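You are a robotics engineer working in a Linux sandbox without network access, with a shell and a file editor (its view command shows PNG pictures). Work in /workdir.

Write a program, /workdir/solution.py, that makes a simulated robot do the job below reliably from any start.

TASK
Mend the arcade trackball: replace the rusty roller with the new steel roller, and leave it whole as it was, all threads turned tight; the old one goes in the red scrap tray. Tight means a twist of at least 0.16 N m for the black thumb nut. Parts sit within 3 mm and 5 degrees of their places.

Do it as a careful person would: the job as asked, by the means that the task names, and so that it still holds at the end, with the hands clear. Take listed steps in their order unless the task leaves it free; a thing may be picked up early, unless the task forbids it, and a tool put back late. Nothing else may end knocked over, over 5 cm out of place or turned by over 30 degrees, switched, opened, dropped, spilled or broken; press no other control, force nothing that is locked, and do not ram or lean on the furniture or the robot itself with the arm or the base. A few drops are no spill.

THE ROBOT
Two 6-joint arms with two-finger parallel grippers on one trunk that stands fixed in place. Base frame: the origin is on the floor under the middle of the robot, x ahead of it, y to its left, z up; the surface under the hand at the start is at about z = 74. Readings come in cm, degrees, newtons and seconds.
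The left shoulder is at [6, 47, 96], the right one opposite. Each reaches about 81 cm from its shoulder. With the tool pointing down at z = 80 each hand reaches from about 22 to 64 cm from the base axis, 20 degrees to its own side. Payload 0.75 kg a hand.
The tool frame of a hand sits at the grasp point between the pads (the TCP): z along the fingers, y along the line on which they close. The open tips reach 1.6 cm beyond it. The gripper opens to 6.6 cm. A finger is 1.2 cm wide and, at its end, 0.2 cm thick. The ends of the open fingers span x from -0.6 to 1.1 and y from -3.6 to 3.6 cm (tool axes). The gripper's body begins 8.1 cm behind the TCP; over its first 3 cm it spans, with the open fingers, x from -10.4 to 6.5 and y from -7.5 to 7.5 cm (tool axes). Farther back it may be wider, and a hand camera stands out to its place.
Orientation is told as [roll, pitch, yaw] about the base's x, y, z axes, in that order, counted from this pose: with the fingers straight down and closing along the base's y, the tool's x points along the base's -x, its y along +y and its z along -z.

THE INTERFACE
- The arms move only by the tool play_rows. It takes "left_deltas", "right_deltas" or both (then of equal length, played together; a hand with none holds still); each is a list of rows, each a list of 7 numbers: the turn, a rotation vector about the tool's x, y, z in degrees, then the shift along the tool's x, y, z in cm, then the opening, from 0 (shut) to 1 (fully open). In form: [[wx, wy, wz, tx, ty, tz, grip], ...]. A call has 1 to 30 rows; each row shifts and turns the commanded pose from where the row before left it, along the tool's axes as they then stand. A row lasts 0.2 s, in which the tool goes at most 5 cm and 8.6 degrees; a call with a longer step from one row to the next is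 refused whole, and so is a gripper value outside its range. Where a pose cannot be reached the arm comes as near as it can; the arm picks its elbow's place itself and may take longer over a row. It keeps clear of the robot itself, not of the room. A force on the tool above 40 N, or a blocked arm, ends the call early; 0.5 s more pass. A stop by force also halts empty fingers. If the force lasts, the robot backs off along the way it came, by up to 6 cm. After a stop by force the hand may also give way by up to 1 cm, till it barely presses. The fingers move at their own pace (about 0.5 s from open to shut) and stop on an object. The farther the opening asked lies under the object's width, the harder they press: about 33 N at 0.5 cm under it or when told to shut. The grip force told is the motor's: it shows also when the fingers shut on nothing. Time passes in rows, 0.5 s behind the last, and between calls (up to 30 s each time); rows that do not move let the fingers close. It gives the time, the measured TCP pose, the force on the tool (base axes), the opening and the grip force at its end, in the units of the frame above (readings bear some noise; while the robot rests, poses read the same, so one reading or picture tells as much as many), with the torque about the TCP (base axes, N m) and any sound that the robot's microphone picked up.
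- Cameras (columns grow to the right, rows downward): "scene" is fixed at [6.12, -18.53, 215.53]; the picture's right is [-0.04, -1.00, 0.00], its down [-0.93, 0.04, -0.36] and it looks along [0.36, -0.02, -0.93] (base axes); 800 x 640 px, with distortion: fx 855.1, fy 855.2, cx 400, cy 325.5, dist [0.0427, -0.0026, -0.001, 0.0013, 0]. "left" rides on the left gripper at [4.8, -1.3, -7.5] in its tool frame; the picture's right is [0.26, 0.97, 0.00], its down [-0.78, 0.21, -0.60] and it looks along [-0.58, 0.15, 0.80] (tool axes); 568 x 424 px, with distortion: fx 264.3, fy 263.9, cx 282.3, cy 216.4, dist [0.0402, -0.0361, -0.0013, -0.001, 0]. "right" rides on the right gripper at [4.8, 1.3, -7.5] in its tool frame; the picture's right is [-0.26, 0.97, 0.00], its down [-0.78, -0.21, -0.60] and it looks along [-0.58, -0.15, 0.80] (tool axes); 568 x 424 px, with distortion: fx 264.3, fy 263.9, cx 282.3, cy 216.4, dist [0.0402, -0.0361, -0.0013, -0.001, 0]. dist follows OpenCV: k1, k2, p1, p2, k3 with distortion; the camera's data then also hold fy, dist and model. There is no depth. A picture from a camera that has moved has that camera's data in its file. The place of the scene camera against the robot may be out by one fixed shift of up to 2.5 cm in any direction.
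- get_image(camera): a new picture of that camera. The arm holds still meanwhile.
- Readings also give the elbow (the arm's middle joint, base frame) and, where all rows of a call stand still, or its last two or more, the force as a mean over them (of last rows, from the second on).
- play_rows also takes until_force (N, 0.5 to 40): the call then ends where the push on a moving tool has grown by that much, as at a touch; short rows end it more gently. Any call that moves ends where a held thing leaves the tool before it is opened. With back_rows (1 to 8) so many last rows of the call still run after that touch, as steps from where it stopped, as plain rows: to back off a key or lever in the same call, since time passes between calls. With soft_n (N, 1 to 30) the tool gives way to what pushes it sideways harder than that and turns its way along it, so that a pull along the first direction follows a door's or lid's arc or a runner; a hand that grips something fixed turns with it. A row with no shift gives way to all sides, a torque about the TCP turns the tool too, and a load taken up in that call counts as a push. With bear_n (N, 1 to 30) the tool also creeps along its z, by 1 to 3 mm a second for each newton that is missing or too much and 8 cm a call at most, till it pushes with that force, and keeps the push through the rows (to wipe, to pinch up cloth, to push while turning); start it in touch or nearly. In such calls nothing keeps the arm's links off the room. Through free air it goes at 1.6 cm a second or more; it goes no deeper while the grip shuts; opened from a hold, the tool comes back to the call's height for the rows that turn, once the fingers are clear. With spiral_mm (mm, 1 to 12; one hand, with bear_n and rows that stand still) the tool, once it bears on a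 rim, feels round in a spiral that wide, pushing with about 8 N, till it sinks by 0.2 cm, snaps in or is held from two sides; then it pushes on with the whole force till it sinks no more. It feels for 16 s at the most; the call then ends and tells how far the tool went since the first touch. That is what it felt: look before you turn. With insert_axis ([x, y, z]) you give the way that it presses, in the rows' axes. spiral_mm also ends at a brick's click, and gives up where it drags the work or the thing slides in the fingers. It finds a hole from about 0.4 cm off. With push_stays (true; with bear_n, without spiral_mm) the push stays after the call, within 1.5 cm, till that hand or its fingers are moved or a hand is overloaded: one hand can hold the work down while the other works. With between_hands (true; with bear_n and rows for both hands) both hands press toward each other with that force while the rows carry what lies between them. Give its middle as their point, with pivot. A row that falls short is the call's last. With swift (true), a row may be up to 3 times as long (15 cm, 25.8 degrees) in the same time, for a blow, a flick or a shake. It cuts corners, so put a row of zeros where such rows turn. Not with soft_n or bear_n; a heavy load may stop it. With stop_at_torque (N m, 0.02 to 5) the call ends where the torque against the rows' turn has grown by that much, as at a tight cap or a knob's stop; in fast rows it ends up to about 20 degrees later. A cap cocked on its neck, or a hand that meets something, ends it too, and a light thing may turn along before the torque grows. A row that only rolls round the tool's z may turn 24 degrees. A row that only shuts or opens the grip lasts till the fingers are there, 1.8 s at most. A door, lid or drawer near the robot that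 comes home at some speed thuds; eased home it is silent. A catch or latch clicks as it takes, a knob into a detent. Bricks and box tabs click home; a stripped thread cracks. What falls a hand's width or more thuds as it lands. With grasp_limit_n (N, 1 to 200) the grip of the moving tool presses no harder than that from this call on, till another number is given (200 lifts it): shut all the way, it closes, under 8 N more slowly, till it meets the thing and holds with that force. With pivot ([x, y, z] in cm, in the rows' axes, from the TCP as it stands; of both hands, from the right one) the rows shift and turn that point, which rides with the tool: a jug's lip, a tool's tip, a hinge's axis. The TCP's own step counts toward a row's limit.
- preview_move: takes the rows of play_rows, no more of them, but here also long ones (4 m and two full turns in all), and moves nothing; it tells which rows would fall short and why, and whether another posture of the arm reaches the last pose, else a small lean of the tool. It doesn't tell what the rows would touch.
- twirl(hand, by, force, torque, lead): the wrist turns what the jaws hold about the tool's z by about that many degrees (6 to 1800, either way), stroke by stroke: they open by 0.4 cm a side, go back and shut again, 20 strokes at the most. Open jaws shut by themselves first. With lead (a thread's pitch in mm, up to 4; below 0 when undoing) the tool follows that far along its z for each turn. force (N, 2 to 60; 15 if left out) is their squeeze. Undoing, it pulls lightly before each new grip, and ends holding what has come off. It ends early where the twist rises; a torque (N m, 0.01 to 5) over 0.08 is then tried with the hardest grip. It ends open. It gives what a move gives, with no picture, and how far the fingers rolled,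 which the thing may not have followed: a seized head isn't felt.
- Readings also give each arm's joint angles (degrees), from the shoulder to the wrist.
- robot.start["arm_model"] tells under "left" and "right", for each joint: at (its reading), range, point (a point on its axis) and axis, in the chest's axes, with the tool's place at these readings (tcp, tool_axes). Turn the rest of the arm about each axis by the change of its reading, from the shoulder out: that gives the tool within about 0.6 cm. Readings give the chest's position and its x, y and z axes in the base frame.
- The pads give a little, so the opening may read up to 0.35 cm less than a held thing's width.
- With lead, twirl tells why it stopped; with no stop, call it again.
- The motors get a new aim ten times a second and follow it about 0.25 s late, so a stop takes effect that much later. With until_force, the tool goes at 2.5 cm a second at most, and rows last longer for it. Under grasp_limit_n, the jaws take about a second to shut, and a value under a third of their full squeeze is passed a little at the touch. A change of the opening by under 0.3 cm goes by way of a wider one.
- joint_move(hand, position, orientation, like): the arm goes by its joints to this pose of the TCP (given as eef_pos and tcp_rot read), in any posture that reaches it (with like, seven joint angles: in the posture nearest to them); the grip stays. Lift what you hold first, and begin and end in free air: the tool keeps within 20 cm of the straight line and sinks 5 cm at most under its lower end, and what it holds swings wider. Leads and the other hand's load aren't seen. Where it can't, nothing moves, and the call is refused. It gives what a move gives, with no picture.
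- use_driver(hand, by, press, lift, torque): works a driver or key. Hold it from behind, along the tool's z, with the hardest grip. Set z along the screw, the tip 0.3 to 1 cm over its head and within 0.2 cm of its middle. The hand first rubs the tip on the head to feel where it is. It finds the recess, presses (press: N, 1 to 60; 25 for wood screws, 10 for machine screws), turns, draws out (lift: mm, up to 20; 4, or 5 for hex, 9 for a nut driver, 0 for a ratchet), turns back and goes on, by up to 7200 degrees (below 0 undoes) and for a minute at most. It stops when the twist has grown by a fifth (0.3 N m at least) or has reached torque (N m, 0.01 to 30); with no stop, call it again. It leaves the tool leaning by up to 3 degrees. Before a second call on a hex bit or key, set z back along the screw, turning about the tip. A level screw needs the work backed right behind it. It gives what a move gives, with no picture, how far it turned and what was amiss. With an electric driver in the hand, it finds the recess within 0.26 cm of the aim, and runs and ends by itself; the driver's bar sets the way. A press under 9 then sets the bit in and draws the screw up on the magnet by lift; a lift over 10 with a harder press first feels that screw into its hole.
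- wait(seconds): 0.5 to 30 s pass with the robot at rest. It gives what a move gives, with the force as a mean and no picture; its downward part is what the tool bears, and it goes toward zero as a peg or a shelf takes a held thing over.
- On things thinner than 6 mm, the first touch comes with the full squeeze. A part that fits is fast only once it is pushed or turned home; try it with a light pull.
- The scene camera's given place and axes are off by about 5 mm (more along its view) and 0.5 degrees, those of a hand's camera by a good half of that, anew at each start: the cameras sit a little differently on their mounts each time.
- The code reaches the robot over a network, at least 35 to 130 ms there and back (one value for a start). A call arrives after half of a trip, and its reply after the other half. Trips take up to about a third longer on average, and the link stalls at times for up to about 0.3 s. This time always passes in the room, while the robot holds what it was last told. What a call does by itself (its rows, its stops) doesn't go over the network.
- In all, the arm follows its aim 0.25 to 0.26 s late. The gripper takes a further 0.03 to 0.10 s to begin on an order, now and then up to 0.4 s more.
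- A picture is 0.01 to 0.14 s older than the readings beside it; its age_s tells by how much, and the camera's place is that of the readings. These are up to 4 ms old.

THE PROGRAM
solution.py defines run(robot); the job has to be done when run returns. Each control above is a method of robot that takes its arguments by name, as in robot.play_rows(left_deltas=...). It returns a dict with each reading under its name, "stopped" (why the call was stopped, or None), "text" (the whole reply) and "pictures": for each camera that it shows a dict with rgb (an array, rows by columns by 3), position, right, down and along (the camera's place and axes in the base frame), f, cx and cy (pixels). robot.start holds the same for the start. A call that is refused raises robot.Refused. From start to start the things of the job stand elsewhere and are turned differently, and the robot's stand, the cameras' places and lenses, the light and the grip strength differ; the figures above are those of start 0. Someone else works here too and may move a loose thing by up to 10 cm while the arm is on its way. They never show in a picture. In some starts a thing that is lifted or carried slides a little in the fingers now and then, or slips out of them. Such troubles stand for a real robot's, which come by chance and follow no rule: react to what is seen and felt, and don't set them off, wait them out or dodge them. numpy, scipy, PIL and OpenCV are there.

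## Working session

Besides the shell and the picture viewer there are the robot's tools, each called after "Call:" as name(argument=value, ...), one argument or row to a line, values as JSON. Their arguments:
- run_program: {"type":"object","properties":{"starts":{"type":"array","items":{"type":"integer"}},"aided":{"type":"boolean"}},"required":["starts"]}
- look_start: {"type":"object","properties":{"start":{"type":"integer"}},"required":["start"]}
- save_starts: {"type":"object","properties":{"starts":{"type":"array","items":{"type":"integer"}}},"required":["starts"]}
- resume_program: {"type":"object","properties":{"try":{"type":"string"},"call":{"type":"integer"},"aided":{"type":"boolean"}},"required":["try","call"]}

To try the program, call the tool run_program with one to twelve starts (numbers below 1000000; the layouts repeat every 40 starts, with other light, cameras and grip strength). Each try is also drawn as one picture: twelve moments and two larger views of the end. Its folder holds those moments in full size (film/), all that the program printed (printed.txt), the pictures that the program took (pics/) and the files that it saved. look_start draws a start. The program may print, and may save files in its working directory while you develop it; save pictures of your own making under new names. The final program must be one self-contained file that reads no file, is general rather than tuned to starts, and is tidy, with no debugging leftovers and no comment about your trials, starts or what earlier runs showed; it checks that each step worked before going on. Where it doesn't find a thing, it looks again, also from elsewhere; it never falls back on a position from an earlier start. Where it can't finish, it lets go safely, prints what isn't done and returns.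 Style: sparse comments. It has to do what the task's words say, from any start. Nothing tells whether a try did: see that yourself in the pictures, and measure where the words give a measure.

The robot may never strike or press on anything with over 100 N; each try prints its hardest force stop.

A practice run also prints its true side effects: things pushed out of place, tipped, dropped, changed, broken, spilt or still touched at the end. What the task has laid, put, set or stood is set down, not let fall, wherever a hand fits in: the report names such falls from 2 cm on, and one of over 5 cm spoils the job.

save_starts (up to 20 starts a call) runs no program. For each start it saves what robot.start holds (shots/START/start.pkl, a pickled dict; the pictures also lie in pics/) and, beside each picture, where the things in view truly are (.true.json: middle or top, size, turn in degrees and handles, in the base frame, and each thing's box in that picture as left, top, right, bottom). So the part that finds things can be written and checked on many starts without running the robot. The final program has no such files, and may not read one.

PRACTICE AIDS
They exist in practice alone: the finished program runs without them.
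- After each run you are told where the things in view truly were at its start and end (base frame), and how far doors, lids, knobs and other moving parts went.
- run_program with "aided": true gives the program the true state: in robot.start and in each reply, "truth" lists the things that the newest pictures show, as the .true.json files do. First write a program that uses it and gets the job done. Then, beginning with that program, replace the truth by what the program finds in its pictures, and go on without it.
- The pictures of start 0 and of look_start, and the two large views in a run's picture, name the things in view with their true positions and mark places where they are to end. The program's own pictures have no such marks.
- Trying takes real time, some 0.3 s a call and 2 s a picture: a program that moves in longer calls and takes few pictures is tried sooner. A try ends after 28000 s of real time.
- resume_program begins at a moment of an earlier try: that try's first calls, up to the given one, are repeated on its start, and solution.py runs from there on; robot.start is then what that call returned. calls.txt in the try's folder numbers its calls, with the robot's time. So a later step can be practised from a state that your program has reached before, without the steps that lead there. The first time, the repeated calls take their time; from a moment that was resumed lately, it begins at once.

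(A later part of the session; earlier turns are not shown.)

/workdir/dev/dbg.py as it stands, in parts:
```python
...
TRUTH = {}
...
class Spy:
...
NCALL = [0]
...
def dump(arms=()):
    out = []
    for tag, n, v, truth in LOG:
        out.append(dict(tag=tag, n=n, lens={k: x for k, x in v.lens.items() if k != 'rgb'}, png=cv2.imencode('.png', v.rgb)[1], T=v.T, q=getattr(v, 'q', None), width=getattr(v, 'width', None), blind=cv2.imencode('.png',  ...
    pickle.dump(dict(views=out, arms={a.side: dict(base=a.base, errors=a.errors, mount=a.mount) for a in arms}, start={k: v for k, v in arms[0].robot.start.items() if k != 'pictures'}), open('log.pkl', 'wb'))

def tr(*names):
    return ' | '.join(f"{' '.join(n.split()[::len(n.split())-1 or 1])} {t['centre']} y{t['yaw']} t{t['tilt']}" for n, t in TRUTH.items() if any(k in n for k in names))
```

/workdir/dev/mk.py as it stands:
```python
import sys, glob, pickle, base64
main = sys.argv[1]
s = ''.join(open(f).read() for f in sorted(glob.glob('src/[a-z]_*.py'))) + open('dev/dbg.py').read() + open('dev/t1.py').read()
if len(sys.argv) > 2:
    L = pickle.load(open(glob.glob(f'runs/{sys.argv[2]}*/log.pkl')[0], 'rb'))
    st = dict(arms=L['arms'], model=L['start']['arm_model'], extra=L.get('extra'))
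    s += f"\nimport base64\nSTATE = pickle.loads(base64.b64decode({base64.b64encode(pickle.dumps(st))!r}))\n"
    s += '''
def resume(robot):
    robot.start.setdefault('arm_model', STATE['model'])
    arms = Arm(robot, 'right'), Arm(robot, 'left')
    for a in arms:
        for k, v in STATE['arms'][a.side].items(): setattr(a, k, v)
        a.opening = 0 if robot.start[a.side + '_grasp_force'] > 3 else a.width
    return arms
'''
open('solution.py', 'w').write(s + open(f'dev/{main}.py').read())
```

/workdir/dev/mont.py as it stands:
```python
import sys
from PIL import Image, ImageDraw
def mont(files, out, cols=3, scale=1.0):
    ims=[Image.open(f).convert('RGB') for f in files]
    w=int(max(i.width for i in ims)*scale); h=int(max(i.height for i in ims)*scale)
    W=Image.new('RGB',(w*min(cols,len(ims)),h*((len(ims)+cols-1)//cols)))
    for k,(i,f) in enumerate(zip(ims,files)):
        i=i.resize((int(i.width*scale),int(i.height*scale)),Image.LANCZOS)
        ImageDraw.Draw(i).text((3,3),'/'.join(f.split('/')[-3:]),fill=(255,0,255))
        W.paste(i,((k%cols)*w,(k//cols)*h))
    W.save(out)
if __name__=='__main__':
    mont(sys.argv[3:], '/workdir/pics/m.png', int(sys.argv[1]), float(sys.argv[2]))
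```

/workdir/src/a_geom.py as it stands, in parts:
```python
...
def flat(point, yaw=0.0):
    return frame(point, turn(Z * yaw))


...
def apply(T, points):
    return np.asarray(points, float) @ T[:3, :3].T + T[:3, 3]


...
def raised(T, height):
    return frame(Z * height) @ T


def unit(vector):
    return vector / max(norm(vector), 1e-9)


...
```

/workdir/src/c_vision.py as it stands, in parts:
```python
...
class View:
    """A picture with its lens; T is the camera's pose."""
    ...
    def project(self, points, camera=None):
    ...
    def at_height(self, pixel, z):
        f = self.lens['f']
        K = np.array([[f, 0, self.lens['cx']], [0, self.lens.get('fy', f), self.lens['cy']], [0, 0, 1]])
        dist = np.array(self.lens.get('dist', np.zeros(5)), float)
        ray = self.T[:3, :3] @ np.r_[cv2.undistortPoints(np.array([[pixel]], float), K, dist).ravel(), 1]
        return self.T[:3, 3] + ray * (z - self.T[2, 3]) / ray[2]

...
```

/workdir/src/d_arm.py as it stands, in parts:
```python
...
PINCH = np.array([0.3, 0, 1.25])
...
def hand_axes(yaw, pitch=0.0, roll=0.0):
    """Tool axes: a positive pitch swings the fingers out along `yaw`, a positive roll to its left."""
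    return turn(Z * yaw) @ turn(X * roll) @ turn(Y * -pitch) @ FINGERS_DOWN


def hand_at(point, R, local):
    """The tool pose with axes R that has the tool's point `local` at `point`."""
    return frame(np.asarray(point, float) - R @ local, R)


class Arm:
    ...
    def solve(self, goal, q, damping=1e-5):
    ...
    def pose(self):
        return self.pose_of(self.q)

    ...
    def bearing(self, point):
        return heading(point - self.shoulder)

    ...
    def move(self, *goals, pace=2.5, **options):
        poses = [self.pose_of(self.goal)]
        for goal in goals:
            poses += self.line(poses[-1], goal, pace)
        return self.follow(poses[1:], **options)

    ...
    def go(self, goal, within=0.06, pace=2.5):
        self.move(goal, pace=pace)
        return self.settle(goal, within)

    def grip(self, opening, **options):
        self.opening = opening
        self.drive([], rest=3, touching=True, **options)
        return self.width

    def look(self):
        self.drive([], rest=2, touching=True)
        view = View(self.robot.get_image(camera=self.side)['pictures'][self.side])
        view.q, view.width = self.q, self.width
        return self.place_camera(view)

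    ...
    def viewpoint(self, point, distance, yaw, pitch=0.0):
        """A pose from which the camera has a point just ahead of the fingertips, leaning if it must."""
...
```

View /workdir/pics/m.png

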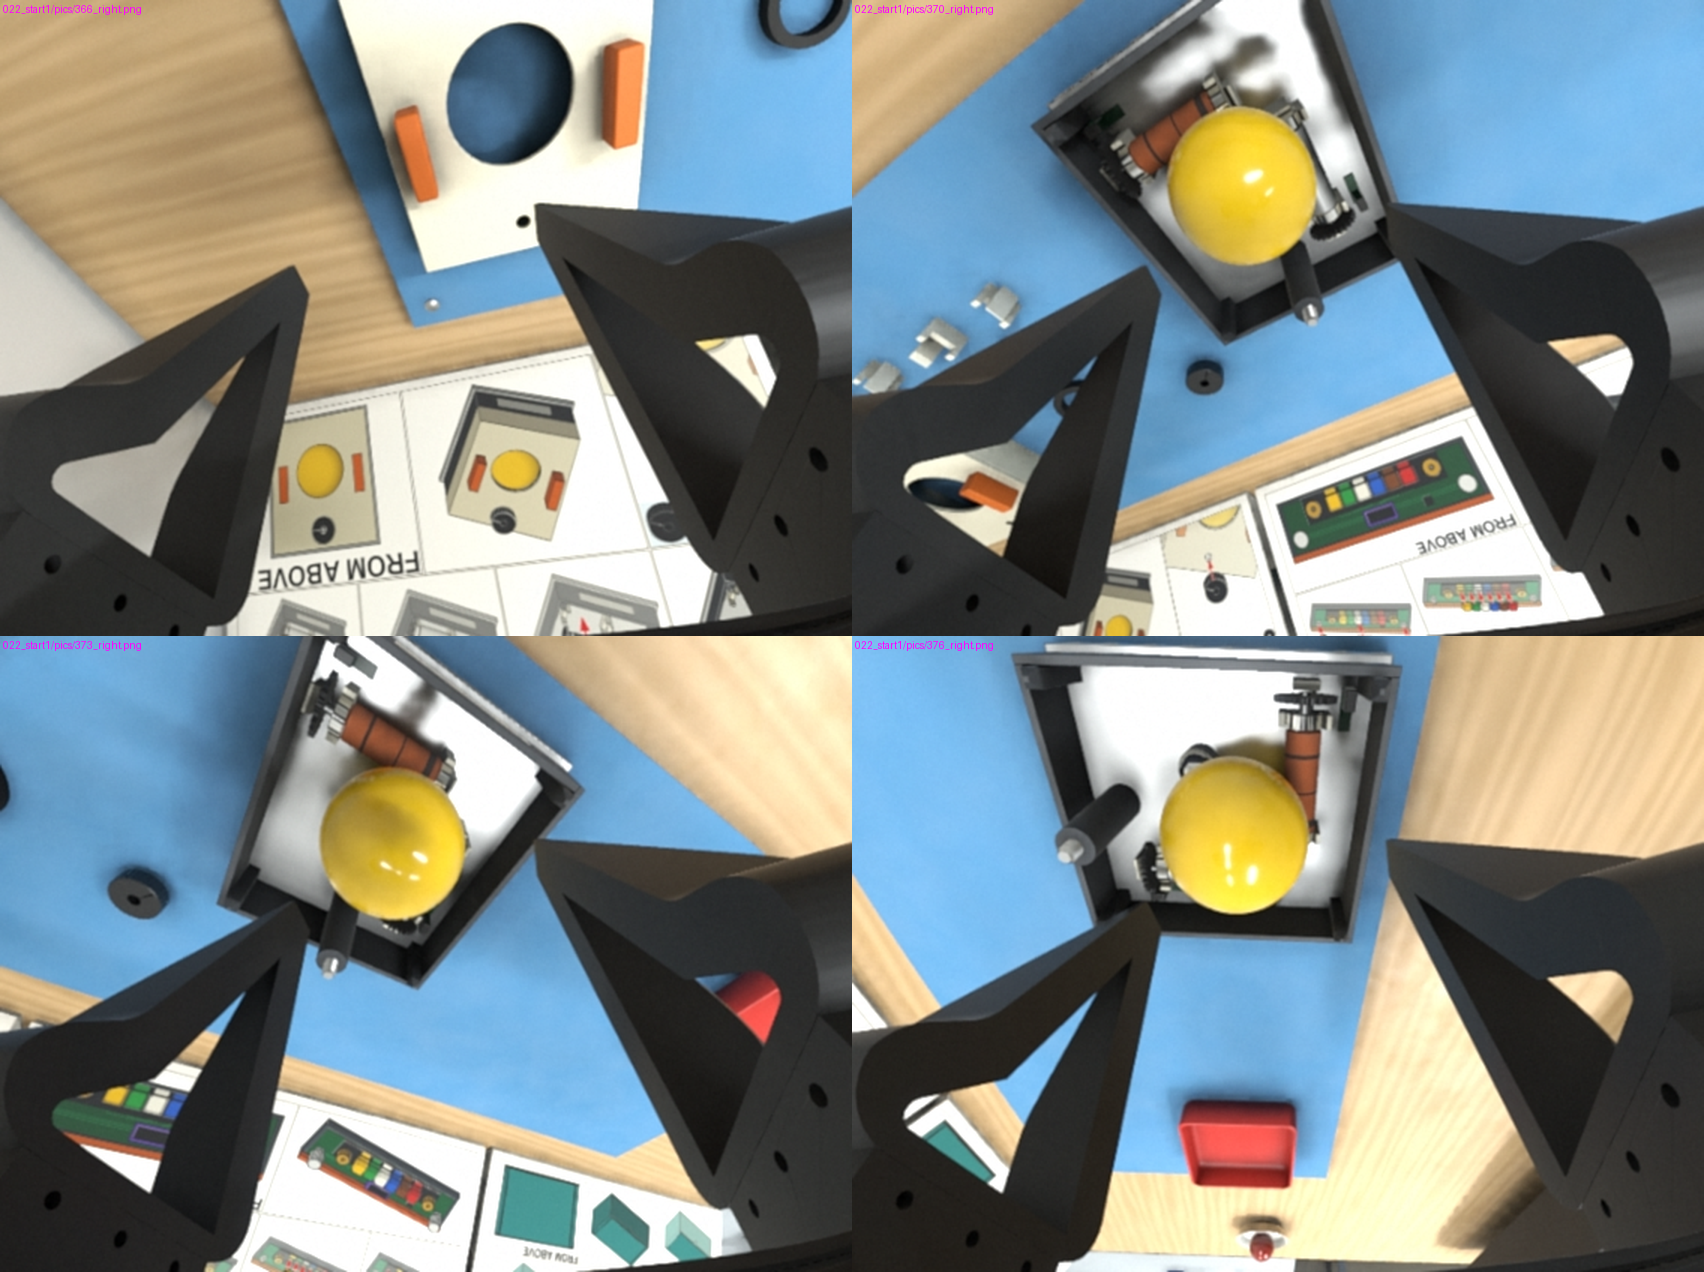

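View /workdir/runs/022_start1/film.png

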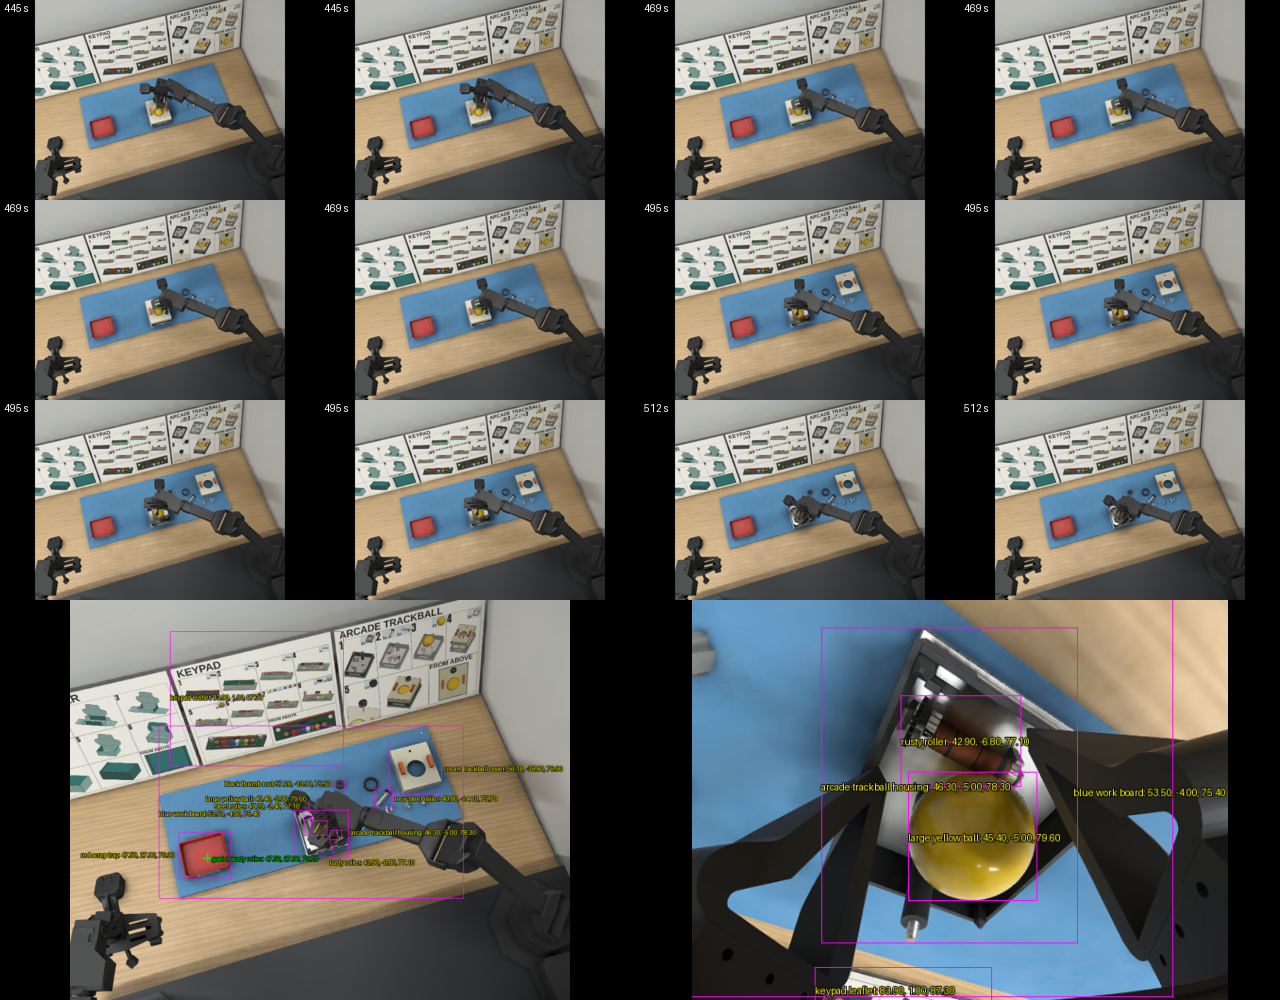

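```bash
cd /workdir && cat > dev/m9.py <<'E'
def run(robot):
    robot = Spy(robot)
    A, left = resume(robot)
    try:
        def sh(tag, *names):
            r = A.reply
            print(NCALL[0], tag, apply(A.pose, PINCH), A.width, r['right_contact_force'], tr(*names))
        def H(p, yaw=None, pitch=0): p = np.array(p, float); return hand_at(p, hand_axes(A.bearing(p) if yaw is None else yaw, pitch), PINCH)
        A.look()
        B = np.array(TRUTH['large yellow ball']['centre']) - [46, -4, 74.8]
        A.move(H(B + Z * 6, None, 10)); A.go(H(B + Z * 3.5, None, 10), .1); A.look(); A.go(H(B - Z * .3, None, 10), .1, pace=.5); A.look()
        A.grip(0, grasp_limit_n=200); sh('ball', 'yellow', 'housing')
        A.move(H(B + Z * 6, None, 10), pace=.7); A.look(); sh('lift', 'yellow', 'housing', 'roller')
        A.move(H((10, -18.5, 10), None, 10), H((10, -18.5, 5), None, 10)); A.look(); sh('over', 'yellow')
        A.move(H((10.1, -31.8, 8), None, 10)); A.go(H((9.25, -31.8, 5), None, 10), .1); A.look()
        A.move(H((9.25, -31.8, 3.5), None, 10), touching=True, pace=.3); A.grip(6.6); sh('parked', 'yellow')
        A.move(raised(A.pose, 8))
        for p, d, off, pitch in (((10, -18.5, 0), 18, 0, 0), ((3, -20, 0), 16, -70, 0), ((0, -22, 0), 18, 40, 0), ((0, -25, 0), 18, -130, 0), ((3, -20, 0), 14, 100, -20), ((0, 0, 3), 18, 0, 0), ((0, 0, 3), 17, -45, 0), ((0, 0, 3), 17, -135, 0), ((0, 0, 3), 17, 45, 0), ((0, 0, 3), 17, 135, 0),
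                ((-2.5, -1.8, 3), 13, -45, 0), ((-2.5, -1.8, 3), 13, 45, 0), ((-2.5, -1.8, 3), 13, -135, 0), ((-2.5, -1.8, 3), 13, 135, 0)):
            p = np.array(p, float)
            A.move(A.viewpoint(p, d, A.bearing(p) + off, pitch)); A.look(); print(NCALL[0], A.pose[:3, 3], tr('housing'))
            if off == 100: A.move(raised(A.pose, 6))
        print(tr('roller', 'housing'))
    finally:
        dump((A, left))
E
python3 dev/mk.py m9 015
```

```text
(no output)
```

Call:
resume_program(
  try="022_start1",
  call=328,
  aided=true,
)

```text
start 1: the program ran to its end; ended at 630 s after 77 calls; force stops 0; side effects: none; picture: runs/023_start1/film.png
truly, at the start (base frame, cm): new steel roller middle [49.8, -24.1, 75.7], turned -57.0 degrees; large yellow ball middle [46.0, -4.0, 79.6], turned -90.0 degrees; cream trackball cover middle [46.8, -4.0, 80.7], turned -90.0 degrees; black thumb nut middle [51.6, -4.0, 82.0], turned -90.0 degrees; red scrap tray top [47.5, 27.0, 75.2], turned -90.0 degrees; arcade trackball housing middle [46.9, -4.0, 78.3], turned -90.0 degrees; blue work board middle [53.5, -4.0, 75.4], turned -90.0 degrees; red scrap tray middle [47.5, 27.0, 76.0], turned -90.0 degrees
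truly, at the end (base frame, cm): steel roller middle [48.1, -1.6, 77.1], turned -1.0 degrees; large yellow ball middle [49.0, -26.2, 79.9], turned -80.0 degrees; cream trackball cover middle [49.5, -25.7, 78.1], turned -47.0 degrees; black thumb nut middle [57.2, -13.9, 75.5], turned 140.0 degrees; rusty roller middle [43.7, -5.9, 77.1], turned -91.0 degrees; red scrap tray top [47.5, 27.0, 75.2], turned -90.0 degrees; arcade trackball housing middle [47.1, -4.1, 78.3], turned -91.0 degrees; blue work board middle [53.5, -4.0, 75.4], turned -90.0 degrees; red scrap tray middle [47.5, 27.0, 76.0], turned -90.0 degrees; red trackball ball middle [45.7, 52.6, 76.4], turned -32.0 degrees; small white dish middle [45.7, 52.6, 75.0], turned -32.0 degrees; keypad leaflet middle [83.9, 1.0, 87.3], turned -90.0 degrees
18 ball [ 0.15 -0.13  4.41] 5.56 [-1.2, -1.1, -0.1] large ball [46.2, -4.1, 79.6] y-91.0 t1 | arcade housing [47.1, -4.1, 78.3] y-91.0 t0
21 lift [ 0.19  0.03 10.5 ] 5.56 [0.6, 1.4, -4.4] new roller [49.8, -24.1, 75.7] y-57.0 t9 | steel roller [48.1, -1.6, 77.1] y-1.0 t7 | large ball [46.3, -4.0, 85.7] y-91.0 t1 | rusty roller [43.7, -5.9, 77.1] y-91.0 t7 | arcade housing [47.1, -4.1, 78.3] y-91.0 t0
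24 over [ 10.14 -18.25   5.58] 5.56 [-1.2, -0.9, -0.3] large ball [56.2, -22.2, 80.7] y-111.0 t1
31 parked [  9.47 -31.73   3.61] 6.05 [-6.2, -1.4, 2.8] large ball [55.4, -35.7, 78.6] y-124.0 t2
35 [  9.78 -17.63   9.7 ] arcade housing [47.1, -4.1, 78.3] y-91.0 t0
38 [  4.01 -19.65   6.88] arcade housing [47.1, -4.1, 78.3] y-91.0 t0
41 [ -0.93 -21.25   9.12] arcade housing [47.1, -4.1, 78.3] y-91.0 t0
44 [  1.1  -25.35   9.12] arcade housing [47.1, -4.1, 78.3] y-91.0 t0
48 [  1.08 -17.74   5.11] arcade housing [47.1, -4.1, 78.3] y-91.0 t0
52 [-0.9   0.16 12.07] arcade housing [47.1, -4.1, 78.3] y-91.0 t0
55 [-0.38  0.54 11.17] arcade housing [47.1, -4.1, 78.3] y-91.0 t0
58 [ 0.28 -1.03 10.02] arcade housing [47.1, -4.1, 78.3] y-91.0 t0
61 [-1.17  0.04 11.2 ] arcade housing [47.1, -4.1, 78.3] y-91.0 t0
64 [-0.56 -1.23 11.04] arcade housing [47.1, -4.1, 78.3] y-91.0 t0
67 [-1.17 -1.45  7.12] arcade housing [47.1, -4.1, 78.3] y-91.0 t0
70 [-2.99 -0.35  6.9 ] arcade housing [47.1, -4.1, 78.3] y-91.0 t0
73 [-2.1  -3.22  7.35] arcade housing [47.1, -4.1, 78.3] y-91.0 t0
77 [-3.88 -2.4   7.  ] arcade housing [47.1, -4.1, 78.3] y-91.0 t0
new roller [49.2, -24.4, 75.7] y-60.0 t48 | steel roller [48.1, -1.6, 77.1] y-1.0 t7 | rusty roller [43.7, -5.9, 77.1] y-91.0 t7 | arcade housing [47.1, -4.1, 78.3] y-91.0 t0
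```

```bash
cd /workdir && ls runs/023_start1/pics/*.png | wc -l; python3 dev/mont.py 3 1.0 $(ls runs/023_start1/pics/*right.png | head -12); cp pics/m.png pics/m1.png; python3 dev/mont.py 2 1.6 $(ls runs/023_start1/pics/*right.png | tail -4); cp pics/m.png pics/m2.png;  python3 dev/mont.py 2 1.6 $(ls runs/023_start1/pics/*right.png | tail -8 | head -4)
```

```text
21
```

View /workdir/pics/m1.png

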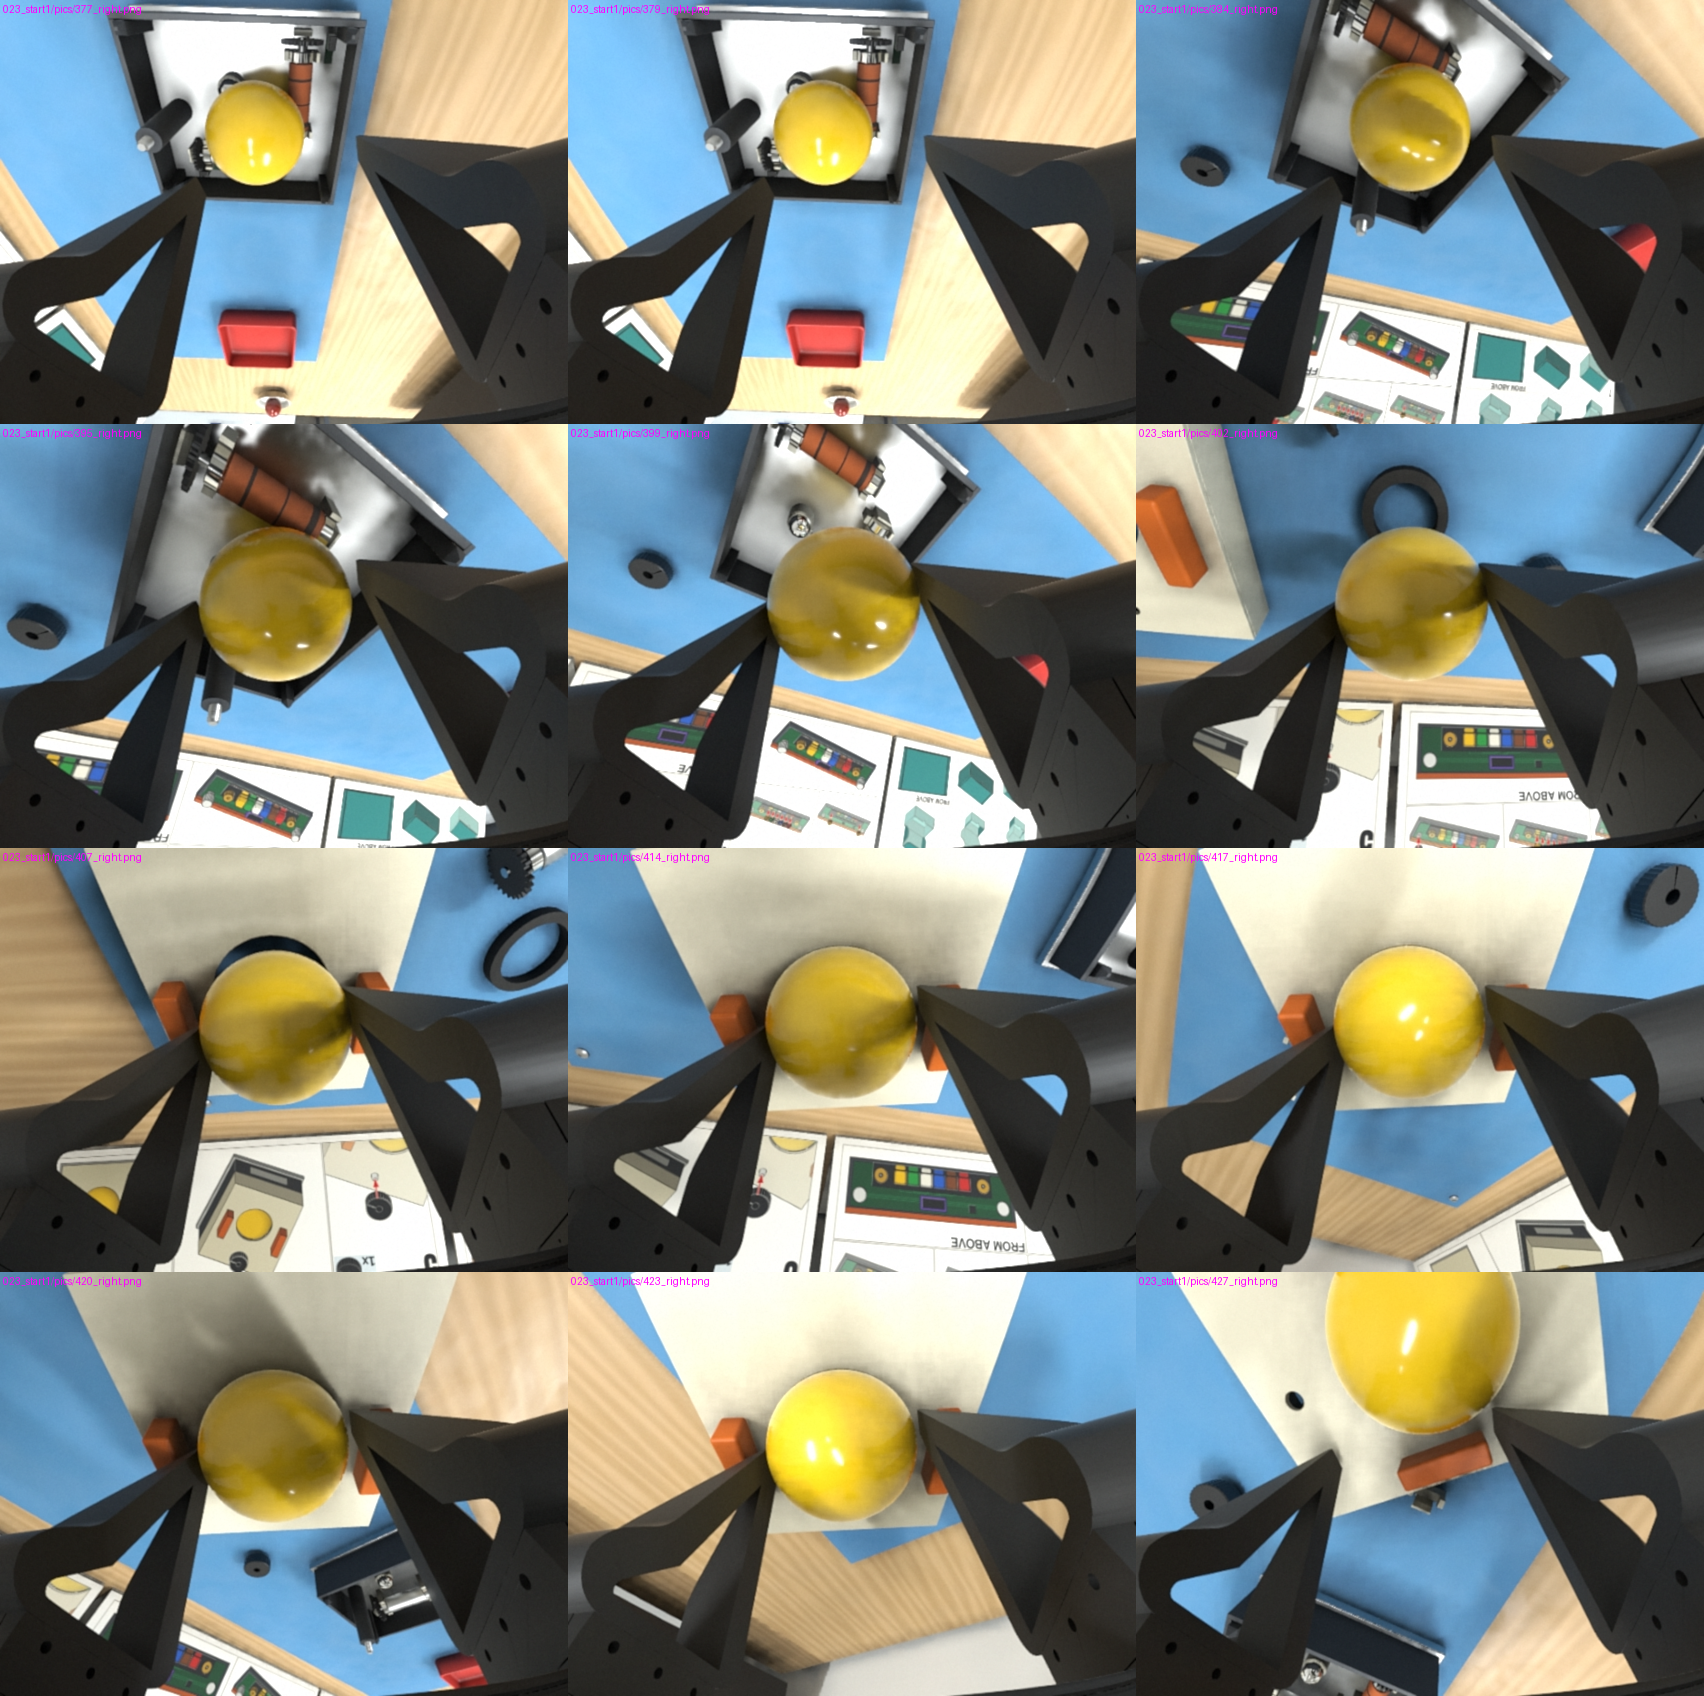

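View /workdir/pics/m2.png

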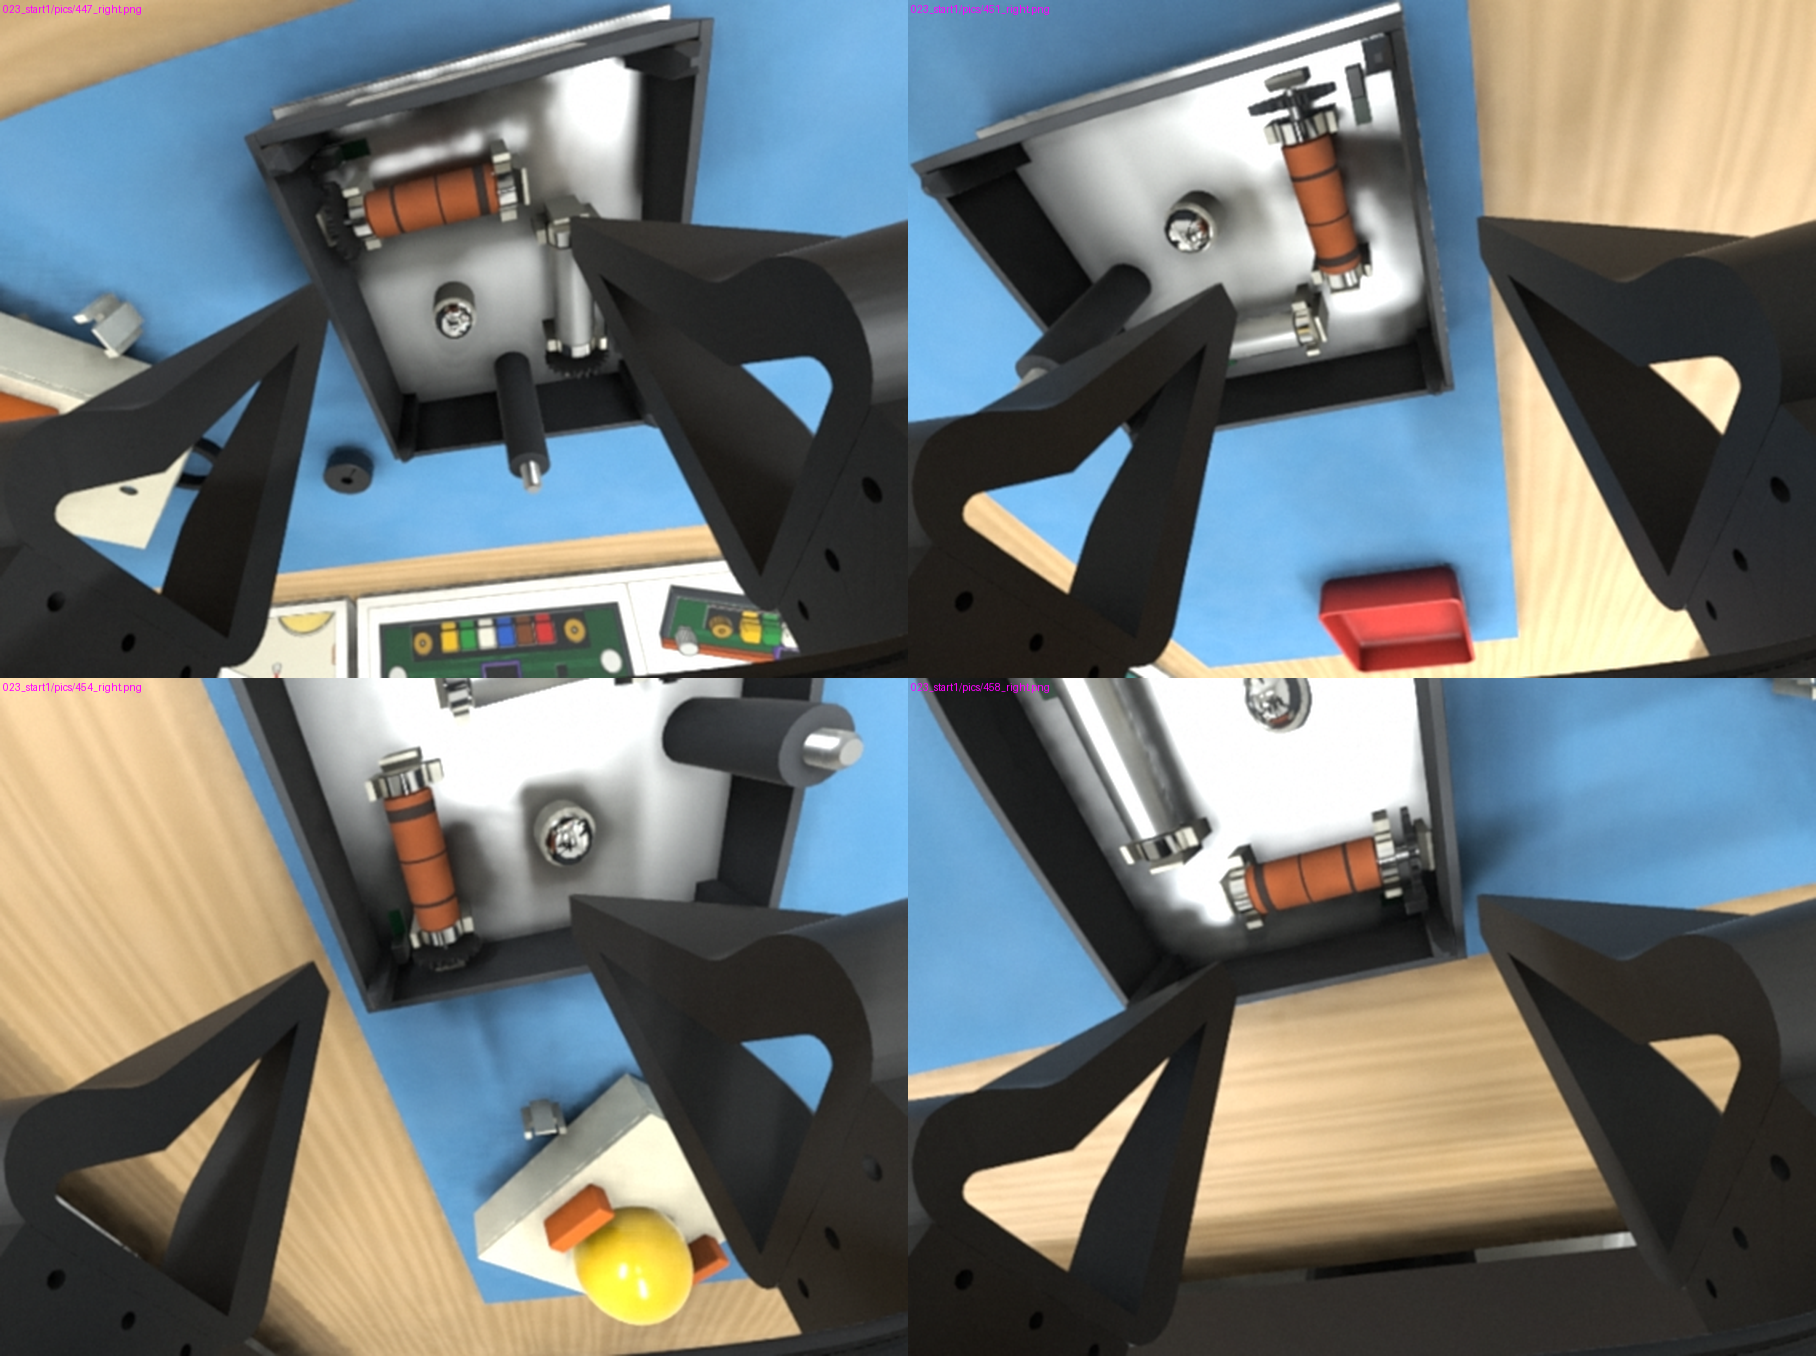

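```bash
cd /workdir
cat dev/v0.py
```

```text
import numpy as np, cv2, pickle
from scipy.spatial.transform import Rotation as Rot
from scipy.optimize import least_squares
R0 = np.diag([-1., 1., -1.])
def rpy(r, p, y): return Rot.from_euler('xyz', [r, p, y], degrees=True).as_matrix() @ R0
def pose(R, p):
    T = np.eye(4); T[:3,:3] = R; T[:3,3] = p; return T
def tw(x): return pose(Rot.from_rotvec(x[:3], degrees=True).as_matrix(), x[3:6])
def untw(T): return np.r_[Rot.from_matrix(T[:3,:3]).as_rotvec(degrees=True), T[:3,3]]
inv = np.linalg.inv
def app(T, P): return np.asarray(P) @ T[:3,:3].T + T[:3,3]
def camT(p):
    return pose(Rot.from_matrix(np.c_[p['right'], p['down'], p['along']]).as_matrix(), p['position'])
def toolT(r, s): return pose(rpy(*r[s+'_tcp_rot']), r[s+'_eef_pos'])
def proj(p, P):
    x, y = P[...,0]/P[...,2], P[...,1]/P[...,2]
    k1,k2,p1,p2,k3 = p['dist']; r2 = np.minimum(x*x+y*y, 2.2); g = 1+r2*(k1+r2*k2)
    return np.stack([p['f']*(x*g+2*p1*x*y+p2*(r2+2*x*x))+p['cx'], p['fy']*(y*g+p1*(r2+2*y*y)+2*p2*x*y)+p['cy']], -1)
def ray(p, uv):
    K = np.array([[p['f'],0,p['cx']],[0,p['fy'],p['cy']],[0,0,1]])
    q = cv2.undistortPoints(np.array(uv, float).reshape(-1,1,2), K, np.array(p['dist'],float)).reshape(-1,2)
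    return np.c_[q, np.ones(len(q))]
def search(F, uv, n, reach):
    s = np.arange(-reach-1, reach+1.01, .5)
    g = (uv[:,None] + n[:,None]*s[None,:,None]).astype('float32')
    v = cv2.remap(F, g[...,0], g[...,1], cv2.INTER_LINEAR, borderMode=cv2.BORDER_REPLICATE)
    d = v[:,:-4] - v[:,4:]; s = s[2:-2]
    k = np.clip(d.argmax(1), 1, len(s)-2); i = np.arange(len(k))
    a,b,c = d[i,k-1], d[i,k], d[i,k+1]
    return s[k] + .25*np.clip((a-c)/np.minimum(a-2*b+c,-1e-6),-1,1), b
np.set_printoptions(precision=3, suppress=True, linewidth=160)
J6=[0,1,3,4,5,6]
def fk(m,q):
    T=np.eye(4);ax=[];pt=[]
    for j,v in zip(J6,q):
        a=np.array(m['axis'][j]);a=a/np.linalg.norm(a);p=np.array(m['point'][j])+[0,0,96]
        ax.append(T[:3,:3]@a);pt.append(app(T,p))
        R=cv2.Rodrigues(a*np.radians(v-m['at'][j]))[0];T=T@pose(R,p-R@p)
    T=T@pose(Rot.from_matrix(np.array(m['tool_axes']).T).as_matrix(),np.array(m['tcp'])+[0,0,96]);ax=np.array(ax);pt=np.array(pt)
    return T,np.r_[ax.T,np.radians(np.cross(ax,T[:3,3]-pt)).T],ax,pt
def ik(m,G,q):
    q=np.array(q,float)
    for _ in range(8):
        T,J=fk(m,q)[:2]; q=q+np.linalg.solve(J,np.r_[Rot.from_matrix(G[:3,:3]@T[:3,:3].T).as_rotvec(degrees=True),G[:3,3]-T[:3,3]])
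    return q
```

```bash
cd /workdir && cat > dev/o.py <<'E'
import glob, pickle, sys, time
for _f in sorted(glob.glob('/workdir/src/[a-z]_*.py')): exec(compile(open(_f).read(), _f, 'exec'))
np.set_printoptions(precision=2, suppress=True, linewidth=200)
def load(run, which=None):
    L = pickle.load(open(glob.glob(f'/workdir/runs/{run}*/log.pkl')[0], 'rb'))
    views = []
    for i, d in enumerate(L['views']):
        if which is not None and not (which(i, d) if callable(which) else i in which): continue
        v = View(dict(d['lens'], rgb=cv2.imdecode(d['png'], 1)))
        v.T, v.q, v.width, v.truth, v.n, v.tag, v.i, v.notes = d['T'], d['q'], d['width'], d['truth'], d['n'], d['tag'], i, d.get('notes')
        v.blind = cv2.imdecode(d['blind'], 0); v.hand = d.get('hand'); v.side = d.get('side')
        views.append(v)
    load.L = L
    return views
def ortho(v, origin, u, w, ur, wr, s=60, T=np.eye(4), grid=True):
    """picture of the plane origin + a*u + b*w; a to the right, b up"""
    a, b = np.meshgrid(np.arange(ur[0], ur[1], 1 / s), np.arange(wr[1], wr[0], -1 / s))
    px = v.project(apply(T, np.array(origin, float) + a[..., None] * u + b[..., None] * w)).astype(np.float32)
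    im = cv2.remap(v.rgb, px, None, cv2.INTER_CUBIC)
    im = (255 * (im / 255) ** .6).astype(np.uint8)[..., ::-1].copy()
    if grid:
        for k in range(int(np.ceil(ur[0])), int(ur[1]) + 1):
            for m in range(int(np.ceil(wr[0])), int(wr[1]) + 1):
                cv2.drawMarker(im, (int((k - ur[0]) * s), int((wr[1] - m) * s)), (0, 255, 0), 0, 5)
            cv2.putText(im, str(k), (int((k - ur[0]) * s) - 5, 12), 0, .4, (255, 0, 255))
        for m in range(int(np.ceil(wr[0])), int(wr[1]) + 1): cv2.putText(im, str(m), (2, int((wr[1] - m) * s) + 4), 0, .4, (255, 0, 255))
    return im
def tile(ims, cols, name='m'):
    h, w = max(i.shape[0] for i in ims), max(i.shape[1] for i in ims)
    out = np.zeros(((len(ims) + cols - 1) // cols * h, cols * w, 3), np.uint8)
    for k, i in enumerate(ims): out[k // cols * h:k // cols * h + i.shape[0], k % cols * w:k % cols * w + i.shape[1]] = i
    cv2.imwrite(f'/workdir/pics/{name}.png', out)
def big(v, s=1.5, gamma=.7):
    im = cv2.resize((255 * (v.rgb / 255) ** gamma).astype(np.uint8)[..., ::-1], None, fx=s, fy=s, interpolation=cv2.INTER_CUBIC)
    cv2.putText(im, f'{getattr(v, "i", "")} n{getattr(v, "n", "")} {getattr(v, "tag", "")}', (3, 14), 0, .5, (255, 0, 255))
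    return im
def dots(im, px, s, col=(0, 255, 0), r=1):
    for p in np.clip(np.reshape(px, (-1, 2)), -999, 9999): cv2.circle(im, tuple((((p + .5) * s - .5) * 8).astype(int).tolist()), int(r * 8), col, -1, cv2.LINE_AA, 3)
    return im
def tri(*obs):
    A, b = np.zeros((3, 3)), np.zeros(3)
    for v, px in obs:
        o = v.T[:3, 3]; d = unit(v.at_height(px, -50) - o); M = np.eye(3) - np.outer(d, d); A += M; b += M @ o
    return np.linalg.solve(A, b)
E
cat > dev/h1.py <<'E'
exec(open('dev/o.py').read())
V = load('023')
for v in V: print(v.i, v.n, v.T[:3, 3])
H = flat((.2, -.1, 0), -1.2)
tile([ortho(v, (0, 0, 3.8), X, Y, (-7, 8.5), (-7, 7), 38, H) for v in V[11:17]], 3)
E
python3 dev/h1.py
```

```text
0 2 [-1.67 -5.98 19.93]
1 7 [-5.38 -3.52 16.61]
2 17 [-5.32 -3.47 12.95]
3 21 [-5.31 -3.39 18.98]
4 24 [  3.7  -19.66  13.98]
5 29 [  2.62 -31.59  13.34]
6 35 [  4.36 -18.26  17.77]
7 38 [  1.36 -15.07  15.06]
8 41 [ -4.43 -25.27  17.27]
9 44 [  3.96 -21.01  17.35]
10 48 [  0.78 -20.31  14.5 ]
11 52 [-5.97 -2.71 19.88]
12 55 [-6.    1.38 19.08]
13 58 [ 1.23  3.5  18.59]
14 61 [-3.11 -5.52 18.96]
15 64 [ 4.33 -2.89 19.3 ]
16 67 [-6.27 -0.04 15.3 ]
17 70 [-4.46 -5.37 15.13]
18 73 [-0.71  1.85 15.55]
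19 77 [ 1.17 -3.86 15.2 ]
```

View /workdir/pics/m.png

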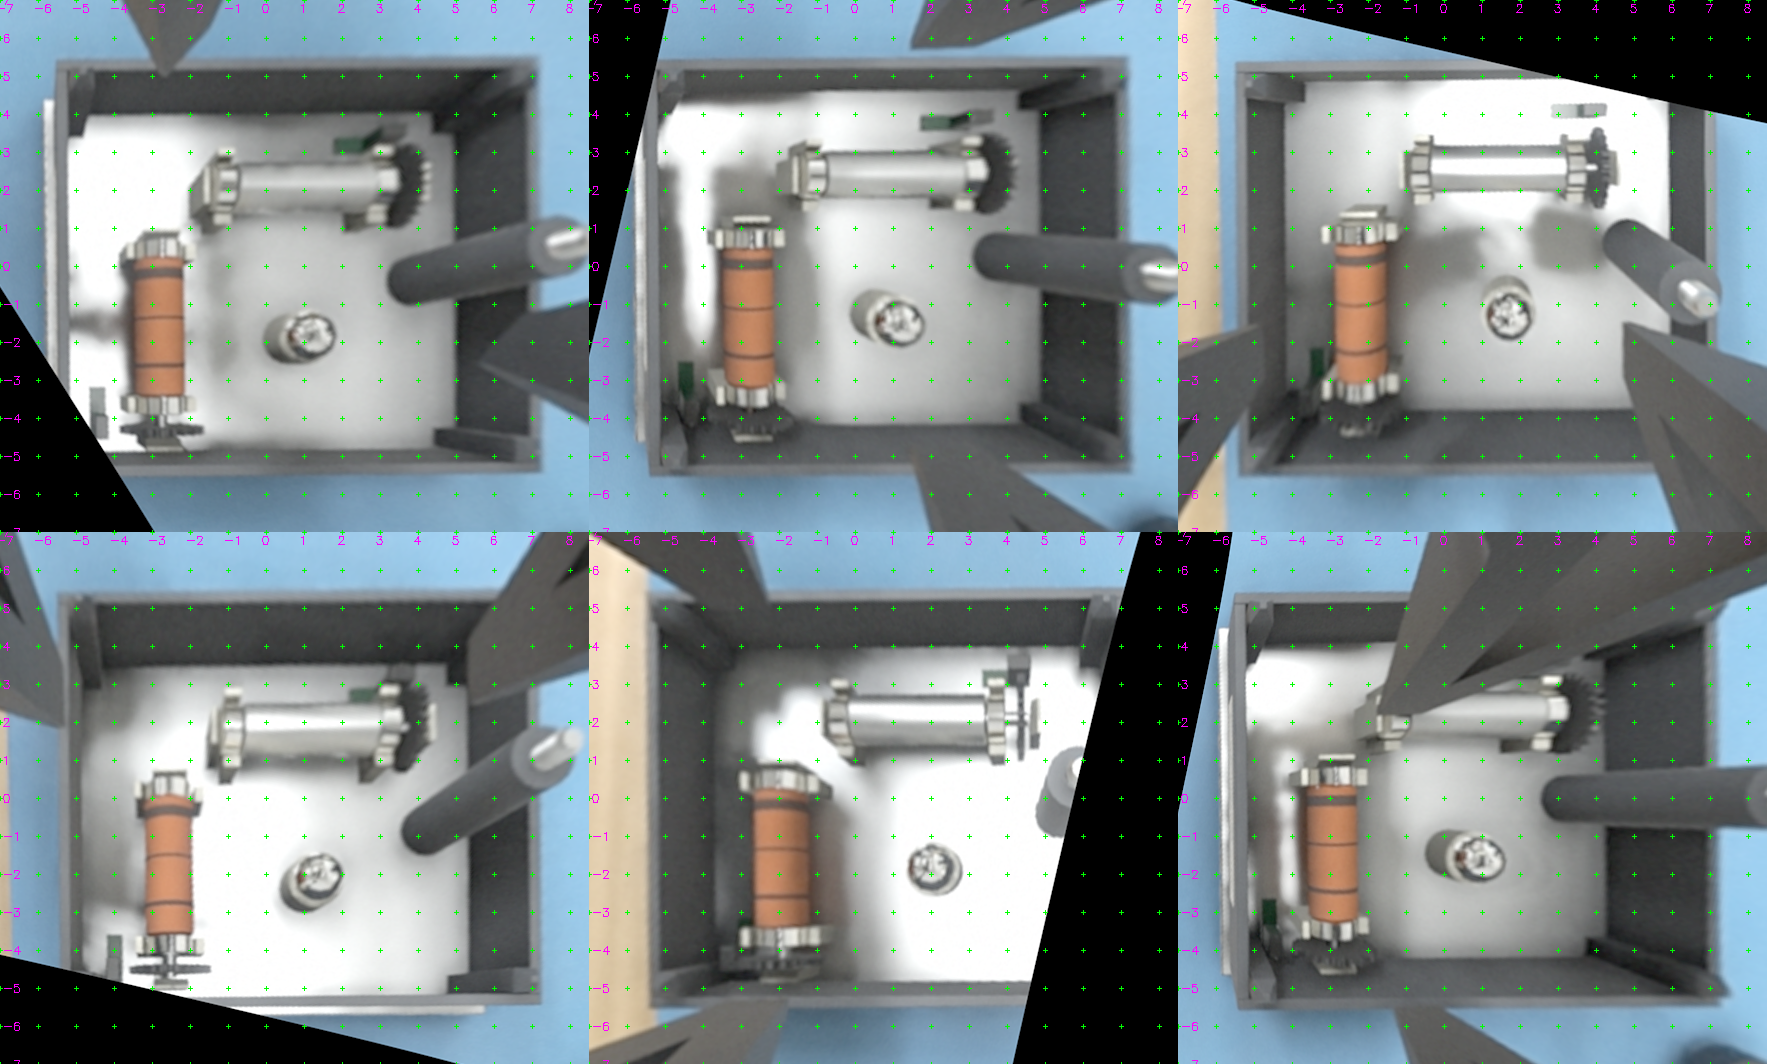

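```bash
cd /workdir && cat > dev/h1.py <<'E'
exec(open('dev/o.py').read())
V = load('023')
H = flat((.2, -.1, 0), -1.2)
tile([ortho(V[i], (0, 0, 2.3), -Y, X, (-2, 6), (-5.6, -.6), 105, H) for i in (2, 11, 14, 16, 17, 19)], 2)
tile([ortho(V[i], (0, 2.5, 0), X, Z, (-2.5, 6.5), (0, 4.5), 95, H) for i in (14, 15)] + [ortho(V[i], (5.6, 0, 0), Y, Z, (-6, 6), (2, 8), 70, H) for i in (2, 12, 16)]+ [ortho(V[i], (0, 0, 7.1), X, Y, (3,8), (-2, 2), 100, H) for i in (18,)], 2, 'm1')
E
python3 dev/h1.py
```

```text
(no output)
```

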